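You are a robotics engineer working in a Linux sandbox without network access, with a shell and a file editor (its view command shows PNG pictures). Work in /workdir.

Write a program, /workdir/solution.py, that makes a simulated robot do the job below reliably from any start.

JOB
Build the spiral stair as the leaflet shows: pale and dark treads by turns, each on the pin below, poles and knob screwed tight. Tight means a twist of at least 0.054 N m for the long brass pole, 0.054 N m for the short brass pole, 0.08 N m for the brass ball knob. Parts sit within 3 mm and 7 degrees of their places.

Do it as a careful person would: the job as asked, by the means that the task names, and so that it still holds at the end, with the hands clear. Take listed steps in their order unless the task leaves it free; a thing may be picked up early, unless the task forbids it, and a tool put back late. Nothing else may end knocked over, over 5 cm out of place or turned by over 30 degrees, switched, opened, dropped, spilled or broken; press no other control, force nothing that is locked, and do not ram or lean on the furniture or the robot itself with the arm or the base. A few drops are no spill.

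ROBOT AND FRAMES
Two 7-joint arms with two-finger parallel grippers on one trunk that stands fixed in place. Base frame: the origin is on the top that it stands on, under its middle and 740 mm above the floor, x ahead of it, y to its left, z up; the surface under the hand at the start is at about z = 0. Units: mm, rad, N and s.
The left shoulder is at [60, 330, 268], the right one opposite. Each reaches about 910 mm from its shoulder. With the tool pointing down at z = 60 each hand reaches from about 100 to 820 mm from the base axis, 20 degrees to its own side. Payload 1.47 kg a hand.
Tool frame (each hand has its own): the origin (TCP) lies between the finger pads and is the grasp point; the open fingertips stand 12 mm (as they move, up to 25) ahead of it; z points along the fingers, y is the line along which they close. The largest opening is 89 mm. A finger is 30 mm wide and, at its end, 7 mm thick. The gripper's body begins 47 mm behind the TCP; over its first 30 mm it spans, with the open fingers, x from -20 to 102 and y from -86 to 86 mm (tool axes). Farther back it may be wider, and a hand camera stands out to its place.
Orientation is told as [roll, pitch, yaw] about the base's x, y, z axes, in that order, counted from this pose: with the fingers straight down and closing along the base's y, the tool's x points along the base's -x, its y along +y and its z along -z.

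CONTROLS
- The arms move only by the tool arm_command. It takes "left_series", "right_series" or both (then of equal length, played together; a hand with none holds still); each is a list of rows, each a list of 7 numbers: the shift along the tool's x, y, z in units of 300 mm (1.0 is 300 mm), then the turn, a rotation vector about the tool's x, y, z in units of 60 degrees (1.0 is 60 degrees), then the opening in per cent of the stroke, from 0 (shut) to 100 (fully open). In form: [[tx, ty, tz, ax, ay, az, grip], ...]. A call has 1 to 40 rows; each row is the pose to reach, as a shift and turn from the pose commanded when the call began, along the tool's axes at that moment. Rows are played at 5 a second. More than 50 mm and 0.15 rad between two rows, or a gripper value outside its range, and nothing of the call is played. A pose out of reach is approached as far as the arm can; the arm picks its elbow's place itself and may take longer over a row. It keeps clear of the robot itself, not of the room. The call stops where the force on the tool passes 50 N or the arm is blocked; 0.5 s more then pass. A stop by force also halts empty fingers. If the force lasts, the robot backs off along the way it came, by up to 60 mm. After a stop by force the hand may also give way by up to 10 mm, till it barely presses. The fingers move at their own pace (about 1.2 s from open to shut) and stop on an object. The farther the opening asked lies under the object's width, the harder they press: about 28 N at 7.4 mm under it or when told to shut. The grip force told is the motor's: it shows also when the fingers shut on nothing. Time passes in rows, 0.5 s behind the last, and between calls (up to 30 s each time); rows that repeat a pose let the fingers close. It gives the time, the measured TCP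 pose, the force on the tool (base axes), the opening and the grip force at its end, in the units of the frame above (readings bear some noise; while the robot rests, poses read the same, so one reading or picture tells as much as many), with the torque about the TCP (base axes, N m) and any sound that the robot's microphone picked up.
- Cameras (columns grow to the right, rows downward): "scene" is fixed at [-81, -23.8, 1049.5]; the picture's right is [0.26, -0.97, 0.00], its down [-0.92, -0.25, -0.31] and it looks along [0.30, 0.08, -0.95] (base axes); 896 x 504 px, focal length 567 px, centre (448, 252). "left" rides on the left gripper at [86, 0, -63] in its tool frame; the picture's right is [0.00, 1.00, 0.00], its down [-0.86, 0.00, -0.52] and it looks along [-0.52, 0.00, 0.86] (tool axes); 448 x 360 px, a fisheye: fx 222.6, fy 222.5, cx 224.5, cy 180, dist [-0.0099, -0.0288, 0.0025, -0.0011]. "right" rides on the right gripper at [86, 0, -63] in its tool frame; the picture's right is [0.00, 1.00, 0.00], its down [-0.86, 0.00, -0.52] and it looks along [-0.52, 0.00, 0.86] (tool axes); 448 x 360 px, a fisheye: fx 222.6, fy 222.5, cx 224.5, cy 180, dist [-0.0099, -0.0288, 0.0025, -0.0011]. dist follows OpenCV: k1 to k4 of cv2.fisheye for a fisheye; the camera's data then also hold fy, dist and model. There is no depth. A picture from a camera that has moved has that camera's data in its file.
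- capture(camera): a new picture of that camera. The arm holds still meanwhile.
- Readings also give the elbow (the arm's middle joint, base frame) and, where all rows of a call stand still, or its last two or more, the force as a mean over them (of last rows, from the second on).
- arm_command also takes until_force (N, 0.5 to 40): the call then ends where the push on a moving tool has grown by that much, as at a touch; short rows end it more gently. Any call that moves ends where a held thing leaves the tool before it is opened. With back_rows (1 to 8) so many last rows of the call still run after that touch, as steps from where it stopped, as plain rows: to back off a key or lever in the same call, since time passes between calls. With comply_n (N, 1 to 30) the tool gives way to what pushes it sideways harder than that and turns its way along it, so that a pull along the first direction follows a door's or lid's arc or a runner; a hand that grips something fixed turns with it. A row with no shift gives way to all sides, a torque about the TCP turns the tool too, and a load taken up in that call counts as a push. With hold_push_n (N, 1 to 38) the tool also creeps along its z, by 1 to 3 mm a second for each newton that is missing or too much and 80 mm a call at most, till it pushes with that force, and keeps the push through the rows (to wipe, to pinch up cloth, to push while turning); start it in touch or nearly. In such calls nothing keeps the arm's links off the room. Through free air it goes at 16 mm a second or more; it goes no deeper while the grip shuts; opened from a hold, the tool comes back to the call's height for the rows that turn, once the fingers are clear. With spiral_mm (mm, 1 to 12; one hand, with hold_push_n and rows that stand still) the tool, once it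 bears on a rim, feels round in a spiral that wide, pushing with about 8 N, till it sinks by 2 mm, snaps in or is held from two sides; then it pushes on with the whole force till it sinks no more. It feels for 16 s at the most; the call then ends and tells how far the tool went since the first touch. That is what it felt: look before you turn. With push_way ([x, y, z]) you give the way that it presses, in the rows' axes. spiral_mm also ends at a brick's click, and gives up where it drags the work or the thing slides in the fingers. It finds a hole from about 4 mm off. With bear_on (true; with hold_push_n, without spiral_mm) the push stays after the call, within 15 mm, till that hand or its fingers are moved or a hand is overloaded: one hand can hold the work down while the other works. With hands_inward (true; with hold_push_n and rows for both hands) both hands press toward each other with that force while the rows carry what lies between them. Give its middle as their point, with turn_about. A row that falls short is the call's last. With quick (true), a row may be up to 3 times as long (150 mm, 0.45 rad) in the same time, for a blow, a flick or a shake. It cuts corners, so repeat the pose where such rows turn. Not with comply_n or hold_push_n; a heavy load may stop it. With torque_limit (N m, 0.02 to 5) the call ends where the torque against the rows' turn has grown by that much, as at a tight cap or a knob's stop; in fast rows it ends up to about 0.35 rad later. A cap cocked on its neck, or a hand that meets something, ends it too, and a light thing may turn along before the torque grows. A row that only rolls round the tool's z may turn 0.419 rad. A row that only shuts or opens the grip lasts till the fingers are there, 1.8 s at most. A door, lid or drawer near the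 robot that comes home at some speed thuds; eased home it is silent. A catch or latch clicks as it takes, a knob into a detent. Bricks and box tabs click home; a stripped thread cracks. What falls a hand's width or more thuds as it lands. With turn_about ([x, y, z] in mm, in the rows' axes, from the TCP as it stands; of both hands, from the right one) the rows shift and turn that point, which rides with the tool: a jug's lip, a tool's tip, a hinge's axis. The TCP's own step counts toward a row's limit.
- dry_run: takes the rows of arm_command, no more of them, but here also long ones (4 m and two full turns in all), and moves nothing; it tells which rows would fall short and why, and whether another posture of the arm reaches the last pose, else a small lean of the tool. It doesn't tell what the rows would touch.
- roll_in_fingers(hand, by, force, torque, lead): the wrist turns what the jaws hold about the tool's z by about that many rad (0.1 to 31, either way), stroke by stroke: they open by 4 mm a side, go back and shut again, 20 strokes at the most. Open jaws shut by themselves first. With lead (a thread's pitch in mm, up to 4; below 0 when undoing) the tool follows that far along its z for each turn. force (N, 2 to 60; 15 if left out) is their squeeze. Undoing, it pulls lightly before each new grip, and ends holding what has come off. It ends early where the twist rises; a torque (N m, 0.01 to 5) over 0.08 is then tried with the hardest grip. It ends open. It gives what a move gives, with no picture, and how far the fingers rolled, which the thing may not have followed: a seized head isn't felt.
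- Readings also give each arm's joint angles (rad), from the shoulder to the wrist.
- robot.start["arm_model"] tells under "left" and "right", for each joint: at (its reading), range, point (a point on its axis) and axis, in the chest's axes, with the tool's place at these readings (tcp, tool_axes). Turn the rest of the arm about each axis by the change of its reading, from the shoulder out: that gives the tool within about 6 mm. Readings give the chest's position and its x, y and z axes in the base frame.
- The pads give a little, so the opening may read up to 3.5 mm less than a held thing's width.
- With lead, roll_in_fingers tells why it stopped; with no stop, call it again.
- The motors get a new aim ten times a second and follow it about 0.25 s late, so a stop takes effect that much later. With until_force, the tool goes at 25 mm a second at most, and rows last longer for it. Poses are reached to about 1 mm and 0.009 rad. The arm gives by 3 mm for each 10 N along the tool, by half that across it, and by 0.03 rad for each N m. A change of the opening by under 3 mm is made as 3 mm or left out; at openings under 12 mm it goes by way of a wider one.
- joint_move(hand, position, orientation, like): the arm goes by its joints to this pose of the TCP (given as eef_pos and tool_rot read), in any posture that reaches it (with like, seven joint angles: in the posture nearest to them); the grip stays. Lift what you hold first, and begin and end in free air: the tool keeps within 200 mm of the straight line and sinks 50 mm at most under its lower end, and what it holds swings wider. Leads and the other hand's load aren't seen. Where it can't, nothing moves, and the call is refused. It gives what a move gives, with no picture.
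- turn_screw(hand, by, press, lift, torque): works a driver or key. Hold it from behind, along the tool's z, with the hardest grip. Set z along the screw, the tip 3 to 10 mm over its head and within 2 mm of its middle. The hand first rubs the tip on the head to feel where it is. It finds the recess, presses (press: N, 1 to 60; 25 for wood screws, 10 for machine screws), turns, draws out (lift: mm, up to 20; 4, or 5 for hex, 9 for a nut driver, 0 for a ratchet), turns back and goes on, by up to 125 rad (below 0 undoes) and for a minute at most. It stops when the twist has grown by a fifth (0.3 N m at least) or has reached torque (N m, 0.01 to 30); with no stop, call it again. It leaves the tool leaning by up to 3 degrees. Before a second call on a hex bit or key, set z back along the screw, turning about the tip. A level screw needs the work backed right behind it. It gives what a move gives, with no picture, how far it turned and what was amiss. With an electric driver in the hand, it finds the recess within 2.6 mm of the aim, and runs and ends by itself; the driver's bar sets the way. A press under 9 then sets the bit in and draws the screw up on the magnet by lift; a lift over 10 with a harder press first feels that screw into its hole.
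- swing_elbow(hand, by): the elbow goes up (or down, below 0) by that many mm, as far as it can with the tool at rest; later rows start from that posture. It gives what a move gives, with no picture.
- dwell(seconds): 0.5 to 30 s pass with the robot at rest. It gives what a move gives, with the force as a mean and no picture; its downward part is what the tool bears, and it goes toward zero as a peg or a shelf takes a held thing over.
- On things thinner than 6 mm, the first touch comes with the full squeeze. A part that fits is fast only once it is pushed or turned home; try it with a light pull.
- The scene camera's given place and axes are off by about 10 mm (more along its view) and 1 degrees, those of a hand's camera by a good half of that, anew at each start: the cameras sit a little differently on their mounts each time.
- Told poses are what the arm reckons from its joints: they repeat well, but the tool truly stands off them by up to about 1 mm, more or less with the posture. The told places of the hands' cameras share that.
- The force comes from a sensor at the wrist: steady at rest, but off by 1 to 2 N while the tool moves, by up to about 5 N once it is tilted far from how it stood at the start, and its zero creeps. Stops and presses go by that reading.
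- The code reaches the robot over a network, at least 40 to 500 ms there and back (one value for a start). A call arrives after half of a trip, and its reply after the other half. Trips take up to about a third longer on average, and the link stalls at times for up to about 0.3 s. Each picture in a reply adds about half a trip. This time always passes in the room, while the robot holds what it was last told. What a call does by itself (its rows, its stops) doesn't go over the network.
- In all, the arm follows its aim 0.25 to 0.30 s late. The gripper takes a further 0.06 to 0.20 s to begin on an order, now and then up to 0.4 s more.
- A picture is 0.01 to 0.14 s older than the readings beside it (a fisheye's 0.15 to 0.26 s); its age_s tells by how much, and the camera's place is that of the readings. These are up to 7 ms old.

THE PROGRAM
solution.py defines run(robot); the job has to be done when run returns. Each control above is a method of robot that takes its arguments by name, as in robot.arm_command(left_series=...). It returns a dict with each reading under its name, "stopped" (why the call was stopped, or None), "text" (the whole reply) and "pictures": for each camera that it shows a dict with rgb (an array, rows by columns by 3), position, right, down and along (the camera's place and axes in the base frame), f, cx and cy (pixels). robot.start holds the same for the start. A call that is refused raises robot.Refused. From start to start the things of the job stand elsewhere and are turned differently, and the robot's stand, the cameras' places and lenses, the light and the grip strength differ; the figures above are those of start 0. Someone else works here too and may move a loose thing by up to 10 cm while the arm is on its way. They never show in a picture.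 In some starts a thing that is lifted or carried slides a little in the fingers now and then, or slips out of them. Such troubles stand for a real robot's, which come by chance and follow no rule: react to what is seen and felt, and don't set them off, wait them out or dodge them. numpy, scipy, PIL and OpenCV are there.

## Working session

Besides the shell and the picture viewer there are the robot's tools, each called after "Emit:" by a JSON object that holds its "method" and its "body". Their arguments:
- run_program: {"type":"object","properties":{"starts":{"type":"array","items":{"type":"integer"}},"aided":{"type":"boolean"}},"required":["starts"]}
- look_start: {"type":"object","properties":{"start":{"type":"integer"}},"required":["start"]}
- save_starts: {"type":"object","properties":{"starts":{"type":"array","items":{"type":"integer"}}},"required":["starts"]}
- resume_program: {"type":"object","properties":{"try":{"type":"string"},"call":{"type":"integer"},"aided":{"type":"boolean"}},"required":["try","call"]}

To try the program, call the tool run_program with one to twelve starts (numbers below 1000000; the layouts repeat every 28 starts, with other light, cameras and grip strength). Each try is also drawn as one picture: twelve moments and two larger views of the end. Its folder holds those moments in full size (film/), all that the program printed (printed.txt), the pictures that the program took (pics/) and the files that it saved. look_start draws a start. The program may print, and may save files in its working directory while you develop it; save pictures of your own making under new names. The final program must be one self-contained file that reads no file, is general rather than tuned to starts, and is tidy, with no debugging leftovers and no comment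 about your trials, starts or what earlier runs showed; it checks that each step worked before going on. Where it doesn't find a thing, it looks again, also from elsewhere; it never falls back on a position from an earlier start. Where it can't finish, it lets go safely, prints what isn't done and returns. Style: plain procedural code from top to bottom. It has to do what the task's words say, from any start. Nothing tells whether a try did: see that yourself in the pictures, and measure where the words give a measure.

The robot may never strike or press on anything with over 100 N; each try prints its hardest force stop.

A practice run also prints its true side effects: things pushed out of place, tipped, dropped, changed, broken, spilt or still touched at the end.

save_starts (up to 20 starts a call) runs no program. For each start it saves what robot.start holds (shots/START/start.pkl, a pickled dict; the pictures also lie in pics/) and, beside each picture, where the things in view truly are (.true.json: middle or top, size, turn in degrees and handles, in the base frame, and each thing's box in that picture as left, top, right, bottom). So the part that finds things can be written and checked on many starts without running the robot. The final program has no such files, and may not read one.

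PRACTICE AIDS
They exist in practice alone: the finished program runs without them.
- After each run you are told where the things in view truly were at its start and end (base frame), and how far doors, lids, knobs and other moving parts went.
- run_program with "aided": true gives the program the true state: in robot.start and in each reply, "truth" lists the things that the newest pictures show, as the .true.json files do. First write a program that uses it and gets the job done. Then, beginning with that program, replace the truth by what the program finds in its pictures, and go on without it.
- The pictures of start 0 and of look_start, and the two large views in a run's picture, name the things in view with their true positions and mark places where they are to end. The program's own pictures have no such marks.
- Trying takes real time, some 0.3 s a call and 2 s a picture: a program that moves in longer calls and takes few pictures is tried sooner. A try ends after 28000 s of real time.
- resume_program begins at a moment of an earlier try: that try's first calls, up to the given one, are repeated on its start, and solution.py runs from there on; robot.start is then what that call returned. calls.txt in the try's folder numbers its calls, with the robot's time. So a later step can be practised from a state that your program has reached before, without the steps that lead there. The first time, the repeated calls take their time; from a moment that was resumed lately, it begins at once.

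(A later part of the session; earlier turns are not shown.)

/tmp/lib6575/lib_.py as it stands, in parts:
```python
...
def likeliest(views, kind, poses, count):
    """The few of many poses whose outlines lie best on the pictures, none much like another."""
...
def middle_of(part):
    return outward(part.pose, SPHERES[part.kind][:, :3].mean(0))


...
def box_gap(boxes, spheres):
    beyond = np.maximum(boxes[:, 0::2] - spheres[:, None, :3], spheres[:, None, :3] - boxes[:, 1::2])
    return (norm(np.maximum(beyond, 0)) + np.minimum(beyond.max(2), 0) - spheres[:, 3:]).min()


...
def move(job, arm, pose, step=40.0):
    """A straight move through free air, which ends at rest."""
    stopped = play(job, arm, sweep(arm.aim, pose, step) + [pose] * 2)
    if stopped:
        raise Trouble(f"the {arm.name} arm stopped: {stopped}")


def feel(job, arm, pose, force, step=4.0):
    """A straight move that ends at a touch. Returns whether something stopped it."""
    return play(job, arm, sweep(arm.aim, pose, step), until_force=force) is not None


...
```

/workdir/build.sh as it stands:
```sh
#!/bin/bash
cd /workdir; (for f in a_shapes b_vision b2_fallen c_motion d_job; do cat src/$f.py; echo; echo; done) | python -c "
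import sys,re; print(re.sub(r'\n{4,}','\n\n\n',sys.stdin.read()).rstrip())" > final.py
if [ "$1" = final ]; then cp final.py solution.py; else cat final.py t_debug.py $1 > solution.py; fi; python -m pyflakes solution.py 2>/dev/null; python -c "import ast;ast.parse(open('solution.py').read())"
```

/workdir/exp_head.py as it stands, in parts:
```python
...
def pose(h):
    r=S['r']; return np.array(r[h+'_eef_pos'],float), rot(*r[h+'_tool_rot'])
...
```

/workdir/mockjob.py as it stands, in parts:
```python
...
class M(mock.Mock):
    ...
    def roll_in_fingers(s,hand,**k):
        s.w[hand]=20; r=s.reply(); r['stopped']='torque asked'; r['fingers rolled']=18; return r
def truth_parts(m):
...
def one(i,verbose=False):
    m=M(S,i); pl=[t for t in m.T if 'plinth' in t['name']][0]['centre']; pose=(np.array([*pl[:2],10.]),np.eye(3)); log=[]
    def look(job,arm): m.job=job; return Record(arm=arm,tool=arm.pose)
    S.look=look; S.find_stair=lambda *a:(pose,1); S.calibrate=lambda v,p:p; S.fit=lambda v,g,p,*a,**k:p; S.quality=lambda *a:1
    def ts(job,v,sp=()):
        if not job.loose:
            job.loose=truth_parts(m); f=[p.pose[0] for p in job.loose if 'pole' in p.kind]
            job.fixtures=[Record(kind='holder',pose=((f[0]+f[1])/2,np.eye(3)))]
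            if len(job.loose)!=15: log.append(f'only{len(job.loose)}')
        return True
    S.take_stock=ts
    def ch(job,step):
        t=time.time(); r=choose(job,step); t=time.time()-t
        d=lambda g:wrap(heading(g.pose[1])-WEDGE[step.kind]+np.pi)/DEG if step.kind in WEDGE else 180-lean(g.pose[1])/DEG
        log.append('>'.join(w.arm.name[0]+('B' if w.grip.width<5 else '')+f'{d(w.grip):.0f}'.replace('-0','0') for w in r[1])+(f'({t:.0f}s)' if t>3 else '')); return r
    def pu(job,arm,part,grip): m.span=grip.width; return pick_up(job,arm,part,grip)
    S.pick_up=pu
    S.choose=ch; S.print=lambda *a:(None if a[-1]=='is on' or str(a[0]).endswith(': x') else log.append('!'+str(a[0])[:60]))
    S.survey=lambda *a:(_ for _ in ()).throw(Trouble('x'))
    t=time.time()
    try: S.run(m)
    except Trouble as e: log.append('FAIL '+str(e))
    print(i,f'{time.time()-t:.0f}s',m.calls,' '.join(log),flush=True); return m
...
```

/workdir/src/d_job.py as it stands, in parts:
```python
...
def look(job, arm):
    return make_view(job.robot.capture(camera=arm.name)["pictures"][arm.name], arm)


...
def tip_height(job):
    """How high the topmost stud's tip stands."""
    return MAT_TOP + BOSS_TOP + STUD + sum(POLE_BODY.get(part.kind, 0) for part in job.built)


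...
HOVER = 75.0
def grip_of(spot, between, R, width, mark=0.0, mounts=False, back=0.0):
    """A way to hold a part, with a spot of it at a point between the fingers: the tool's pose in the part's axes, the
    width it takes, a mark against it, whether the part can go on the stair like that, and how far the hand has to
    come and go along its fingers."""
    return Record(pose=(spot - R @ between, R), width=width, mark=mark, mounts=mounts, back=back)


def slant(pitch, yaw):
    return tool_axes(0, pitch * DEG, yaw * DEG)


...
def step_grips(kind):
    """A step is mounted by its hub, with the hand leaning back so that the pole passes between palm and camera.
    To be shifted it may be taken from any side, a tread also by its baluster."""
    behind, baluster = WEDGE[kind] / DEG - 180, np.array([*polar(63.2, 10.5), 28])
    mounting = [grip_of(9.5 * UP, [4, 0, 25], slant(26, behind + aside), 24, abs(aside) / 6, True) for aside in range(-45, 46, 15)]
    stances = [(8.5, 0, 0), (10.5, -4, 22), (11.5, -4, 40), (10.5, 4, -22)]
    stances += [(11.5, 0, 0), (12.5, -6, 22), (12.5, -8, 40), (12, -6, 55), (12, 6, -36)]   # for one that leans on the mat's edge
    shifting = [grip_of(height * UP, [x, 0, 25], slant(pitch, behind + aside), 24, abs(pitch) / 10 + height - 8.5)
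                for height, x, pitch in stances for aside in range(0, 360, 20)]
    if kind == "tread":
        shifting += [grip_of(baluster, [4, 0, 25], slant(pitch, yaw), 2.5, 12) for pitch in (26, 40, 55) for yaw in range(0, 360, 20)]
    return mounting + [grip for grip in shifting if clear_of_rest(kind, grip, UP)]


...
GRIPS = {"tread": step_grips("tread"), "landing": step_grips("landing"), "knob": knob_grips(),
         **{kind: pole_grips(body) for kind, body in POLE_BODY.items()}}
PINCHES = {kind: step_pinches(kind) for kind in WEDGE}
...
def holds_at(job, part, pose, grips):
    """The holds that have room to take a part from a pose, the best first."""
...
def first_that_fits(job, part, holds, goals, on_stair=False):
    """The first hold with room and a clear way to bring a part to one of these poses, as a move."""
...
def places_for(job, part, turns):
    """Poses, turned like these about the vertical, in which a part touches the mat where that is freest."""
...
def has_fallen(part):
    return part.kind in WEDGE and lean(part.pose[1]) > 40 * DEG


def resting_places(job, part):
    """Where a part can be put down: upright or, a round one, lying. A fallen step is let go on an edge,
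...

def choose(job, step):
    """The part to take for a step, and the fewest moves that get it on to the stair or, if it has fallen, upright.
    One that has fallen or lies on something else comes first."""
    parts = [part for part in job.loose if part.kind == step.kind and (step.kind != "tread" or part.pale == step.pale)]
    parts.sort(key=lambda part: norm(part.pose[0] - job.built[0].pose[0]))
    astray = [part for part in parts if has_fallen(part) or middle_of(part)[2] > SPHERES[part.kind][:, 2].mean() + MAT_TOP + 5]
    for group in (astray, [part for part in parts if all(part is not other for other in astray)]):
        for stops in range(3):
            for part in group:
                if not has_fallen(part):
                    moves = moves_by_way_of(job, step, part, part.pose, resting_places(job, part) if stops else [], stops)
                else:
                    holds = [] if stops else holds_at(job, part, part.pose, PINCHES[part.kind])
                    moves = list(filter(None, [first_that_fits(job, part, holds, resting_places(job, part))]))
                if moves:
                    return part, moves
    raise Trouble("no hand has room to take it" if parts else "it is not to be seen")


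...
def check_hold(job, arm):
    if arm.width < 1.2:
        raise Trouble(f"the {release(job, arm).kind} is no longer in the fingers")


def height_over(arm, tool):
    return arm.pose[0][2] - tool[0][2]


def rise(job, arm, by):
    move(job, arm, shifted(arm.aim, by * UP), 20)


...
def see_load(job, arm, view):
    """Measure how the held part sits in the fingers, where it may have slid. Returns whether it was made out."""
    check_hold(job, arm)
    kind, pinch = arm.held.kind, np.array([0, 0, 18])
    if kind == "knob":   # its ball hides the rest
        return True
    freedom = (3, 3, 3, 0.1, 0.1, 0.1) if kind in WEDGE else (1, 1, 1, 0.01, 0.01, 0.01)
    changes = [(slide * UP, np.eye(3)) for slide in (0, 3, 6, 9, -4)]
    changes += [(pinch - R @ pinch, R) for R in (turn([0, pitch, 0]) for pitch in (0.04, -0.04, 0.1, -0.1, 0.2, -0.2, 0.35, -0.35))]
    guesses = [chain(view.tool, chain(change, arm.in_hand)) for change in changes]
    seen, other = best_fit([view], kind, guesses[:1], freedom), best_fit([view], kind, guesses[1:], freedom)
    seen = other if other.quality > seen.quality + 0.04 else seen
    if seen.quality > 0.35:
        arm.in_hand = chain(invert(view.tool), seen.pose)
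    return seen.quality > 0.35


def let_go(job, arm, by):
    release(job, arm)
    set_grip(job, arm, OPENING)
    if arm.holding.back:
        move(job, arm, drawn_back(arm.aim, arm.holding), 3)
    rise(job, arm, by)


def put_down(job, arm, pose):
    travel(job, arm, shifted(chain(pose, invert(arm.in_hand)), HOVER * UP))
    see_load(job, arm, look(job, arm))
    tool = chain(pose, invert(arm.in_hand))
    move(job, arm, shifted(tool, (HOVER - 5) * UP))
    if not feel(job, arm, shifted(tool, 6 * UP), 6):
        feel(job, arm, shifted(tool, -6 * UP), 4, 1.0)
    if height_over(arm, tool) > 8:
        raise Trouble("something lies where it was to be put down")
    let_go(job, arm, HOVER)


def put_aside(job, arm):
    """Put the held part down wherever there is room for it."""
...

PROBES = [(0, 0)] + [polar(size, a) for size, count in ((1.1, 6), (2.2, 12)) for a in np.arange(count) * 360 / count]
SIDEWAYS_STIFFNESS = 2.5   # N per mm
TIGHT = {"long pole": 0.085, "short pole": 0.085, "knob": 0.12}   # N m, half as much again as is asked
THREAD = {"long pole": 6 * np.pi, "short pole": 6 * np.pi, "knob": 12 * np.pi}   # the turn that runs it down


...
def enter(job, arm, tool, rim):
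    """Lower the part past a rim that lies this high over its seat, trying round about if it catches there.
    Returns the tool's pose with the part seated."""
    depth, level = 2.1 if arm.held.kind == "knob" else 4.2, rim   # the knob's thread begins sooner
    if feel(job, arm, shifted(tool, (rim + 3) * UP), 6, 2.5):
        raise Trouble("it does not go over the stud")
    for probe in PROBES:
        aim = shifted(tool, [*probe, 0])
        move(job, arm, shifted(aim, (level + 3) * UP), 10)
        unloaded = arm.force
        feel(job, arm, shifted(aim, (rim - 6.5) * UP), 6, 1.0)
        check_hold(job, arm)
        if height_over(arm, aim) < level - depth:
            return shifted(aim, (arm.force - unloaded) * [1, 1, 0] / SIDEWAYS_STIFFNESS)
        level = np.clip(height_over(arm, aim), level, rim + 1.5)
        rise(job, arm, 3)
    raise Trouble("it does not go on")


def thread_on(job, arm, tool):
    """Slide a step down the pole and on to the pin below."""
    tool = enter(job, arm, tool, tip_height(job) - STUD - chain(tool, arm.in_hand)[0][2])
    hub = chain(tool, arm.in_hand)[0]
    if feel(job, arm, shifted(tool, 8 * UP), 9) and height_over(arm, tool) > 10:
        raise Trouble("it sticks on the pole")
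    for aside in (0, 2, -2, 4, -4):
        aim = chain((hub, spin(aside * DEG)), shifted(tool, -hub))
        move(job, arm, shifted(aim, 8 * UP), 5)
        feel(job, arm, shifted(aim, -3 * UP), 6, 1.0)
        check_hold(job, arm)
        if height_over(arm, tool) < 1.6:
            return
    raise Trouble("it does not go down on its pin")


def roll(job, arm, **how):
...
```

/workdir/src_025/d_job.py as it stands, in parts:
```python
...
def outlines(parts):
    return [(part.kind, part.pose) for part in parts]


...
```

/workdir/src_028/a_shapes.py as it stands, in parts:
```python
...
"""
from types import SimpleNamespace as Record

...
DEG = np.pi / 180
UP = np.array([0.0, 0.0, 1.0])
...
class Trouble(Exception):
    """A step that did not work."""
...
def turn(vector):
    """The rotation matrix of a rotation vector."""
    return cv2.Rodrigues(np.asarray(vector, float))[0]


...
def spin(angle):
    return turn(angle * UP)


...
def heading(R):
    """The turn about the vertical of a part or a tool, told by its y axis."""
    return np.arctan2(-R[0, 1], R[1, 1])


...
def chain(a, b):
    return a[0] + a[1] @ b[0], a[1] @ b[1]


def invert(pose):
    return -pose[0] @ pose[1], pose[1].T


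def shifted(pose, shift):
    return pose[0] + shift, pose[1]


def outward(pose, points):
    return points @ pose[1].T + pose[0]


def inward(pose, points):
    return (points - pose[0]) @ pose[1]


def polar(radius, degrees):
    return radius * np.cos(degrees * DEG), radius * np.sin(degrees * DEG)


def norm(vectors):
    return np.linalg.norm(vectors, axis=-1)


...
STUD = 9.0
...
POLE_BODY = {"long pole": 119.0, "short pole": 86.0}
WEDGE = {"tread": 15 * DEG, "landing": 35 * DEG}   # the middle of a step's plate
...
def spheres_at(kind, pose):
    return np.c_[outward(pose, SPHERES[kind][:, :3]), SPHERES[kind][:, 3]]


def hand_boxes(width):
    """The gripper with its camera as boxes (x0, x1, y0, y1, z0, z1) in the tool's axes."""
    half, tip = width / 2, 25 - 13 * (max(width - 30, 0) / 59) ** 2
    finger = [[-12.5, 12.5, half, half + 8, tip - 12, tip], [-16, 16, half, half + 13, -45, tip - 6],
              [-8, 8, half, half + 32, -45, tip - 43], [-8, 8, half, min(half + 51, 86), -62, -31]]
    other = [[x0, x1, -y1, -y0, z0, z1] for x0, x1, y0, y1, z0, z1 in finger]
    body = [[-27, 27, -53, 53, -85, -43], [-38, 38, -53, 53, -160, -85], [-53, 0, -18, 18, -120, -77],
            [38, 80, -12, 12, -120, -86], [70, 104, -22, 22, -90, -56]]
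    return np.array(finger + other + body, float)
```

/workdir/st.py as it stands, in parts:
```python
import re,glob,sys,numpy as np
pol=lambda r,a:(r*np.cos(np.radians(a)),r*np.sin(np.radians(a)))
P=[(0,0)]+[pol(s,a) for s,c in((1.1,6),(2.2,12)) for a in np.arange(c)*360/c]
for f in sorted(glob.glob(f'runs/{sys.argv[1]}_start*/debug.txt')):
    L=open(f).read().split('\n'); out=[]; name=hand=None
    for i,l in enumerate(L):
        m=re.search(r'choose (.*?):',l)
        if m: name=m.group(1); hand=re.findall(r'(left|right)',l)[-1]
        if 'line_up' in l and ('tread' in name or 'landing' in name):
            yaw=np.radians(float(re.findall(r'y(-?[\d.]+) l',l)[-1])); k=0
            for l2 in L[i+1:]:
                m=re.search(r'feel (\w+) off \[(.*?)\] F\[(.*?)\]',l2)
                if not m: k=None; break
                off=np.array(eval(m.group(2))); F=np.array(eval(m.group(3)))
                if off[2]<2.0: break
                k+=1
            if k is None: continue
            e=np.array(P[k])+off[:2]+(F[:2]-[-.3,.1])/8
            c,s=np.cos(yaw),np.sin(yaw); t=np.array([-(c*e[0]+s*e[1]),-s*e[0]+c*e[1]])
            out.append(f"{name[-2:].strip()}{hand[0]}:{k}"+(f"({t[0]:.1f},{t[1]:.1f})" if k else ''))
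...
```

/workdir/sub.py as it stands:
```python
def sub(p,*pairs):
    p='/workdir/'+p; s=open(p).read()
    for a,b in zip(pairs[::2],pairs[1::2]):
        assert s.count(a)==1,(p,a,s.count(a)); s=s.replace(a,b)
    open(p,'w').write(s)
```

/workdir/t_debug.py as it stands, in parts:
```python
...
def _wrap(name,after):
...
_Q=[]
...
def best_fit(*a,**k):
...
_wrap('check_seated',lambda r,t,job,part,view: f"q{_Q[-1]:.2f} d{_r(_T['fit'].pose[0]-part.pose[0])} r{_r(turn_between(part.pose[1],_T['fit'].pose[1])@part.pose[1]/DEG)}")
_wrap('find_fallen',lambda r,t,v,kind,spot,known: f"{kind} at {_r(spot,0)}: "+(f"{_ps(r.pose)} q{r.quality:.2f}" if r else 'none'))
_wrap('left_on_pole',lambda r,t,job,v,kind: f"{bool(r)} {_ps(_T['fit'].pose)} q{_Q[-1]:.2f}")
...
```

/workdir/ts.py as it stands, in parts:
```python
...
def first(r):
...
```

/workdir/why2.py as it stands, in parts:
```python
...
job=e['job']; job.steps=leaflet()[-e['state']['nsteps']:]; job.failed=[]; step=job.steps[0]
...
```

```bash
cd /workdir; python - <<'E'
from sub import sub
sub('src/a_shapes.py','[[-27, 27, -53, 53, -85, -43],','[[-27, 27, -53, 53, -85, -43], [0, 30, -53, 53, -85, -46],',
'''    body = [[-27, 27, -53, 53, -85, -43], [0, 30, -53, 53, -85, -46], [-38, 38, -53, 53, -160, -85], [-53, 0, -18, 18, -120, -77],
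            [38, 80, -12, 12, -120, -86], [70, 104, -22, 22, -90, -56]]''',
'''    body = [[-27, 30, -53, 53, -85, -44], [-38, 38, -53, 53, -160, -85], [-53, 0, -18, 18, -120, -77],
            [38, 80, -12, 12, -120, -86], [70, 104, -22, 22, -90, -56]]''')
sub('src/d_job.py',
'grip_of(9.5 * UP, [4, 0, 25], slant(26, behind + aside)','grip_of(9.9 * UP, [4, 0, 25], slant(28, behind + aside)',
'''(12, -6, 55), (12, 6, -36)]''','''(12, -6, 55), (12, 6, -45)]''',
'''def choose(job, step):''','''def shift_aside(job, part, places):
    """The move, if there is one, that brings a part to one of these places."""
    grips = PINCHES[part.kind] if has_fallen(part) else GRIPS[part.kind]
    return list(filter(None, [first_that_fits(job, part, holds_at(job, part, part.pose, grips), places)]))


def choose(job, step):''',
'''    One that has fallen or lies on something else comes first."""''','''    One that has fallen or lies on something else comes first. Failing all that, it is shifted just as it lies,
    or else a part next to it is."""''',
'''                else:
                    holds = [] if stops else holds_at(job, part, part.pose, PINCHES[part.kind])
                    moves = list(filter(None, [first_that_fits(job, part, holds, resting_places(job, part))]))
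                if moves:
                    return part, moves
''','''                else:
                    moves = [] if stops else shift_aside(job, part, resting_places(job, part))
                if moves:
                    return part, moves
    neighbours = [other for other in job.loose if any(0 < norm(middle_of(other) - middle_of(part)) < 130 for part in parts)]
    for part in parts + neighbours:
        if moves := shift_aside(job, part, resting_places(job, part) + places_for(job, part, [part.pose[1]])):
            return part, moves
''',
'''    kind, pinch = arm.held.kind, np.array([0, 0, 18])
    if kind == "knob":   # its ball hides the rest
        return True
    freedom = (3, 3, 3, 0.1, 0.1, 0.1) if kind in WEDGE else (1, 1, 1, 0.01, 0.01, 0.01)
    changes = [(slide * UP, np.eye(3)) for slide in (0, 3, 6, 9, -4)]
    changes += [(pinch - R @ pinch, R) for R in (turn([0, pitch, 0]) for pitch in (0.04, -0.04, 0.1, -0.1, 0.2, -0.2, 0.35, -0.35))]
    guesses = [chain(view.tool, chain(change, arm.in_hand)) for change in changes]
    seen, other = best_fit([view], kind, guesses[:1], freedom), best_fit([view], kind, guesses[1:], freedom)
''','''    kind = arm.held.kind
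    if kind == "knob":   # its ball hides the rest
        return True

    def slid(x, z, pitch, twist):
        R, pinch = turn([0, pitch, 0]) @ turn(twist * arm.in_hand[1][:, 2]), np.array([0, 0, 20])
        return chain(view.tool, chain((pinch - R @ pinch + [x, 0, z], R), arm.in_hand))

    slides, pitches = (0, 3, 6, 9, -4), (0, 0.04, -0.04, 0.1, -0.1, 0.2, -0.2, 0.35, -0.35)
    guesses = [slid(0, z, 0, 0) for z in slides] + [slid(0, 0, pitch, 0) for pitch in pitches[1:]]
    if kind in WEDGE:
        guesses += likeliest([view], kind, [slid(*how) for how in product((-3, 0, 3, 6), slides, pitches, np.arange(-18, 19, 3) * DEG)], 3)
    freedom = (3, 3, 3, 0.1, 0.1, 0.1) if kind in WEDGE else (1, 1, 1, 0.01, 0.01, 0.01)
    seen, other = best_fit([view], kind, guesses[:1], freedom), best_fit([view], kind, guesses[1:], freedom)
''',
'''        raise Trouble("something lies where it was to be put down")
    let_go(job, arm, HOVER)
''','''        raise Trouble("something lies where it was to be put down")
    part = arm.held
    let_go(job, arm, HOVER)
    part.pose = shifted(part.pose, (pose[0][2] - part.pose[0][2]) * UP)
''',
'''((1.1, 6), (2.2, 12))''','''((1.0, 6), (1.9, 12))''',
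'''SIDEWAYS_STIFFNESS = 2.5   # N per mm
''','''SIDEWAYS_STIFFNESS = 2.5   # N per mm
SINKS = {"tread": 7, "landing": 7, "long pole": 4.5, "short pole": 4.5, "knob": 2}   # at least, once it is past the rim
PINS = {"plinth": np.array([*polar(57.2, 120), 32]), "tread": np.array([*polar(57.2, 30), 20])}
''',
'''    depth, level = 2.1 if arm.held.kind == "knob" else 4.2, rim   # the knob's thread begins sooner
    if feel(job, arm, shifted(tool, (rim + 3) * UP), 6, 2.5):
        raise Trouble("it does not go over the stud")
    for probe in PROBES:
        aim = shifted(tool, [*probe, 0])
        move(job, arm, shifted(aim, (level + 3) * UP), 10)
        unloaded = arm.force
        feel(job, arm, shifted(aim, (rim - 6.5) * UP), 6, 1.0)
        check_hold(job, arm)
        if height_over(arm, aim) < level - depth:
            return shifted(aim, (arm.force - unloaded) * [1, 1, 0] / SIDEWAYS_STIFFNESS)
        level = np.clip(height_over(arm, aim), level, rim + 1.5)
        rise(job, arm, 3)
    raise Trouble("it does not go on")
''','''    if feel(job, arm, shifted(tool, (rim + 3) * UP), 6, 2.5):
        raise Trouble("it does not go over the stud")
    probes, heights, level, sinks = list(PROBES), {}, rim + 1, SINKS[arm.held.kind]
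    while probes:
        probe = probes.pop(0)
        aim = shifted(tool, [*probe, 0])
        move(job, arm, shifted(aim, (level + 2) * UP), 10)
        unloaded = arm.force
        feel(job, arm, shifted(aim, (rim - 8) * UP), 4, 0.5)
        check_hold(job, arm)
        heights[probe] = height_over(arm, aim)
        if heights[probe] < level - sinks:
            return shifted(aim, (arm.force - unloaded) * [1, 1, 0] / SIDEWAYS_STIFFNESS)
        rise(job, arm, level + 2 - heights[probe])
        level, deepest = np.clip(heights[probe], level, rim + 3), min(heights, key=heights.get)
        if heights[deepest] < level - sinks:   # the rim lies higher than was thought: it had gone past it there
            probes.insert(0, deepest)
    raise Trouble("it does not go on")


def turn_to_pin(job, arm):
    """Take a close look at the held step and the one below. Returns the turn that brings its hole over the pin."""
    view = look(job, arm)
    see_load(job, arm, view)
    load, below = chain(view.tool, arm.in_hand), [part for part in job.built if part.kind in PINS][-1]
    guesses = [(below.pose[0], spin(a * DEG) @ below.pose[1]) for a in (0, 2, -2, 4, -4)]
    blockers = [(arm.held.kind, load)] + outlines(part for part in job.built if part is not below)
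    seen = best_fit([view], below.kind, guesses, (1, 1, 1, 0.02, 0.02, 0.06), blockers)
    x, y, _ = inward(load, outward(seen.pose if seen.quality > 0.35 else below.pose, PINS[below.kind]))
    return np.arctan2(y, x)
''',
'''    tool = enter(job, arm, tool, tip_height(job) - STUD - chain(tool, arm.in_hand)[0][2])
''','''    poles = np.vstack([spheres_at(part.kind, chain(invert(tool), part.pose)) for part in job.built if part.kind in POLE_BODY])
    if box_gap(hand_boxes(40), poles) < -1:
        raise Trouble("it has slid so that the hand would meet the pole")
    tool = enter(job, arm, tool, tip_height(job) - STUD - chain(tool, arm.in_hand)[0][2])
''',
'''    for aside in (0, 2, -2, 4, -4):
        aim = chain((hub, spin(aside * DEG)), shifted(tool, -hub))
        move(job, arm, shifted(aim, 8 * UP), 5)
        feel(job, arm, shifted(aim, -3 * UP), 6, 1.0)
        check_hold(job, arm)
        if height_over(arm, tool) < 1.6:
            return
''','''    miss = turn_to_pin(job, arm)
    for _ in range(4):
        tool = chain((hub, spin(np.clip(miss, -6 * DEG, 6 * DEG))), shifted(tool, -hub))
        move(job, arm, shifted(tool, 7 * UP), 5)
        feel(job, arm, shifted(tool, -3 * UP), 5, 1.0)
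        miss = turn_to_pin(job, arm)
        if abs(miss) < 1.3 * DEG and height_over(arm, tool) < 2.2:
            return
        rise(job, arm, 6)
''')
sub('src/a_shapes.py','from types import','from itertools import product\nfrom types import')
sub('t_debug.py',"_wrap('find_fallen'","_wrap('turn_to_pin',lambda r,t,job,arm: f\"{r/DEG:.2f} q{_Q[-1]:.2f} below y{heading(_T['fit'].pose[1])/DEG:.1f} z{arm.pose[0][2]:.1f}\")\n_wrap('find_fallen'")
E
python why2.py 028_start44 575 | cut -c1-220; cat mockall.sh; grep -n "mock.explain\|def capture\|until_force" mock.py
```

```text
tread 11 [319.92470563 -81.86338637] [('landing', [475.0, -430.0, 9.0]), ('tread', [184.0, -300.0, 5.0]), ('knob', [255.0, 291.0, 19.0]), ('holder', [411.0, 266.0, 10.0])]
[ 183.9 -300.1    5.4] -101 19 [-0.32  0.04  0.95]
(12.9, 'right', 24, -147, 33, {'box0': 9, 'box1': 9}, True)
(12.2, 'right', 24, -167, 28, {'box0': 12, 'box1': 9}, True)
(11.0, 'right', 24, 174, 26, {'wrist_self': 25, 'box0': 15, 'box1': 8}, True)
(10.2, 'right', 24, -127, 39, {'hand_cloud': 19, 'hand_self': 19, 'box0': 6, 'box1': 10}, True)
(2.3, 'left', 24, -167, 28, {'hand_cloud': 5, 'box0': 12, 'box1': 9}, False)
(-1.6, 'right', 24, -106, 45, {'hand_cloud': 19, 'hand_self': 13, 'box0': 5, 'box1': -2}, True)
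(-4.1, 'left', 24, -147, 33, {'hand_cloud': -2, 'box0': 9, 'box1': 9}, False)
(-6.1, 'left', 24, 174, 26, {'hand_cloud': -3, 'box0': 15, 'box1': 8}, False)
(-10.1, 'right', 24, -85, 51, {'hand_self': -7, 'box0': -8, 'box1': -1}, False)
(-13.8, 'left', 24, -127, 39, {'hand_cloud': -11, 'box0': 6, 'box1': 10}, False)
24
[{'name': 'pale maple tread', 'centre': [183.0, -330.0, 39.0], 'size': [80.0, 55.0, 65.0], 'yaw': -100.0, 'tilt': 19, 'foot_top_z': [0.0, 79.0]}]
cd /workdir; (timeout 560 python mockjob.py $(seq 0 2 27) > /tmp/m0.txt 2>&1 & timeout 560 python mockjob.py $(seq 1 2 27) > /tmp/m1.txt 2>&1; wait); sort -n /tmp/m0.txt /tmp/m1.txt | cut -c1-230
34:    def capture(s,camera): return dict(pictures={camera:dict(rgb=None)},truth=s.T)
```

```bash
cd /workdir
sed -i 's/S.quality=lambda \*a:1/S.quality=lambda *a:1; S.likeliest=lambda v,k,p,c:[]/' mockjob.py; bash mockall.sh
```

```text
0 21s 512 l0 r-15 l0 l-15 l0 l0 r-80>l-45 l0 l0 l140>l-15 r0 r0>r30 l-140>r45 r15 l53>l0 !knob: the thread does not take; lining it up again !knob: the thread does not take !Stopping: too many tries at the knob went wrong. Not don
1 19s 507 l0 r-30 l0 l-30 l45 l0 r80>r0 r-15 l0 r0>r45 l15 l0 r-140>r15 r-15 l58>l0 !knob: the thread does not take; lining it up again !knob: the thread does not take !Stopping: too many tries at the knob went wrong. Not done: k
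2 13s 446 l0 r-45 l0 l0 l0 l0 l45 l15 l0 r0>r30 l30 l15 r0 r45 l58>l0 !knob: the thread does not take; lining it up again !knob: the thread does not take !Stopping: too many tries at the knob went wrong. Not done: k
3 36s 493 l0 r-45 r-15 r0 l0 l0 r0>r0 r0 l0 l15 l30 l0>l0 r120>r0 r45 l81>l53>l0(20s) !knob: the thread does not take; lining it up again !knob: the thread does not take !Stopping: too many tries at the knob went wrong. Not done: 
4 19s 477 l0 r0 l0 l0 l-45 r0 r-80>r-30 l30 l0 l15 r0 r20>r0 r0>r15 r-30 l53>l0 !knob: the thread does not take; lining it up again !knob: the thread does not take !Stopping: too many tries at the knob went wrong. Not done: k
5 34s 528 l0 r0 r0 l0 l0 r30 r0>r0(10s) r40>r0 l0 rB145>r15(6s) r45 l20>l0 r-140>r45 r30 l58>l0 !knob: the thread does not take; lining it up again !knob: the thread does not take !Stopping: too many tries at the knob went wrong. 
6 18s 508 l0 r-15 l30 l0 r-15 l0 l30 l-45 l0 r0>r0 l-140>r45 l45 r-100>r45 r45 l53>l0 !knob: the thread does not take; lining it up again !knob: the thread does not take !Stopping: too many tries at the knob went wrong. Not done: 
7 53s 497 l0 l-30 l15 r-15 l15 l0 l60>l0 l0 l0 r0>r15 l0 l-100>l0 r0 r-30 l110>l53>l0(36s) !knob: the thread does not take; lining it up again !knob: the thread does not take !Stopping: too many tries at the knob went wrong. Not d
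8 30s 508 l0 r-45 l0 l0 r45 r15 l100>r0 l45 l0 l0 l45 r-140>r30 r-160>r-15 r-45 l110>l53>l0(13s) !knob: the thread does not take; lining it up again !knob: the thread does not take !Stopping: too many tries at the knob went wrong.
9 29s 527 l0 r-45 r160>r0 l0 r-60>r-30 l-15 r0>r30 r0 l0 l0>l0 r15 l15 l30 r45 l110>l53>l0(11s) !knob: the thread does not take; lining it up again !knob: the thread does not take !Stopping: too many tries at the knob went wrong. 
10 30s 531 l0 r-15 l30 l15 r0>l-15 r0 r0>r15 l15 l0 l0>l15 l0 l30 r140>r0 r0 l81>l53>l0(12s) !knob: the thread does not take; lining it up again !knob: the thread does not take !Stopping: too many tries at the knob went wrong. Not
11 38s 572 l0 r-30 l45 r0 r-30 l40>l0(3s) r0>l-45 r0>l-45 l0 l0>r0 r40>r0 l30 l-160>l15 r20>r45 l58>l0 !knob: the thread does not take; lining it up again !knob: the thread does not take !Stopping: too many tries at the knob went 
12 27s 547 l0 r0 l0 l-15 r60>r-30 l0 r0>r30 l30 l0 l15 r0>l0 l15 r80>r0 r0>r0 l81>l53>l0(8s) !knob: the thread does not take; lining it up again !knob: the thread does not take !Stopping: too many tries at the knob went wrong. Not
13 74s 574 l0 r-30 l45 r-15 l30 l0 l100>l0 r15 l0 r-140>r-15 l0>l0 r0>r0 l120>l0 r-30 l110>r58>l0(49s) !knob: the thread does not take; lining it up again !knob: the thread does not take !Stopping: too many tries at the knob went 
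14 19s 525 l0 r0 l0 l0 r140>r30 l-15 l0>r0 l15 l0 l15 l30 r0>l0 r120>r0 r0 l53>l0 !knob: the thread does not take; lining it up again !knob: the thread does not take !Stopping: too many tries at the knob went wrong. Not done: k
15 17s 490 l0 r-15 r45 r0 r45 l0 r-15 l0 l0 l0>r-15 l-140>r15 l30 rB-75>r-30 r0 l0 !knob: the thread does not take; lining it up again !knob: the thread does not take !Stopping: too many tries at the knob went wrong. Not done: k
16 31s 526 l0 r-45 l0 l-15 r-80>r-30 l0 r0>r0 r0 l0 l0>r30 l30 l15 r80>r30 r45 l51>l53>l0(13s) !knob: the thread does not take; lining it up again !knob: the thread does not take !Stopping: too many tries at the knob went wrong. N
17 19s 505 l0 r-45 l0 l0 r-60>r-30 l0 r0>r30 r30 l0 l0>r30 l30 l15 r40>r30 r0>r0 l0 !knob: the thread does not take; lining it up again !knob: the thread does not take !Stopping: too many tries at the knob went wrong. Not done: k
18 33s 557 l0 r-15 l30 l15 r-45 l0 r0>l-30 r0 l0 l0>r-15 l-140>l15 l30 r-20>r0 r0 l81>l53>l0(13s) !knob: the thread does not take; lining it up again !knob: the thread does not take !Stopping: too many tries at the knob went wrong
19 21s 526 l0 r-15 l30 l15 r-45 r0 r40>l-30 l15 l0 l0>r-15 l-140>l15 l30 rB-75>r-30 r-45 l53>l0 !knob: the thread does not take; lining it up again !knob: the thread does not take !Stopping: too many tries at the knob went wrong. 
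20 18s 522 l0 r-15 l30 l15 r-45 l0 l0 l0 l0 r40>l-30 r0 l0>r0 l-140>r30 r0>r15 l58>l0 !knob: the thread does not take; lining it up again !knob: the thread does not take !Stopping: too many tries at the knob went wrong. Not done: 
21 26s 505 l0 r-45 r15 l0 l0>l0 l0 r0>r45 l30 l0 l15 r0 l15 r40>l-45(3s) r0 l110>l53>l0(8s) !knob: the thread does not take; lining it up again !knob: the thread does not take !Stopping: too many tries at the knob went wrong. Not 
22 12s 461 l0 l30 l0 l-15 r-30 l0 r0 r0 l0 l0 l30 l0 r120>r0 r0 l58>l0 !knob: the thread does not take; lining it up again !knob: the thread does not take !Stopping: too many tries at the knob went wrong. Not done: k
23 31s 501 l0 r30 l-15 l0 l45 l0 r-20>r15 r-30 l0 r0>r0 l30 l15 r45 r0>r0 l81>l53>l0(15s) !knob: the thread does not take; lining it up again !knob: the thread does not take !Stopping: too many tries at the knob went wrong. Not do
24 30s 522 l0 r-15 r15 l0 l0 l0 l0>l-15(3s) r45 l0 l30 r0>l-45 r80>l-45 r-60>r30 r-15 l52>l53>l0(11s) !knob: the thread does not take; lining it up again !knob: the thread does not take !Stopping: too many tries at the knob went w
25 15s 463 l0 r-45 r-45 l0 l-30 r15 r30 r0 l0 r0>r45 l30 l15 r120>r0 r15 l0 !knob: the thread does not take; lining it up again !knob: the thread does not take !Stopping: too many tries at the knob went wrong. Not done: k
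26 16s 497 l0 r-15 l15 l0 r-30 l0 l0 r0 l0 l0 r45 l0>l0 r0>l-15 r0 l53>l0 !knob: the thread does not take; lining it up again !knob: the thread does not take !Stopping: too many tries at the knob went wrong. Not done: k
27 34s 589 l0 r-45 r15 r-15 l-100>r-30 r0 l0>r-30 l20>l15 l0 l0 l-140>r15 r-100>r0 r20>r0 r20>r30 l110>l53>l0(11s) !knob: the thread does not take; lining it up again !knob: the thread does not take !Stopping: too many tries at th
```

```bash
cd /workdir; sed -i "s/r\['fingers rolled'\]=18/r['fingers rolled']=30/" mockjob.py; ./build.sh; cat > sm.sh <<'E'
#!/bin/bash
# summary of a run: troubles, pin misses, probes
for d in /workdir/runs/$1_start*; do echo "== $(basename $d) $(tail -1 $d/debug.txt)"; grep -v -E "^ |is on$|^calls" $d/debug.txt | cut -c1-110 | uniq -c | sed 's/^ */   /'; done
E
chmod +x sm.sh
```

```text
(no output)
```

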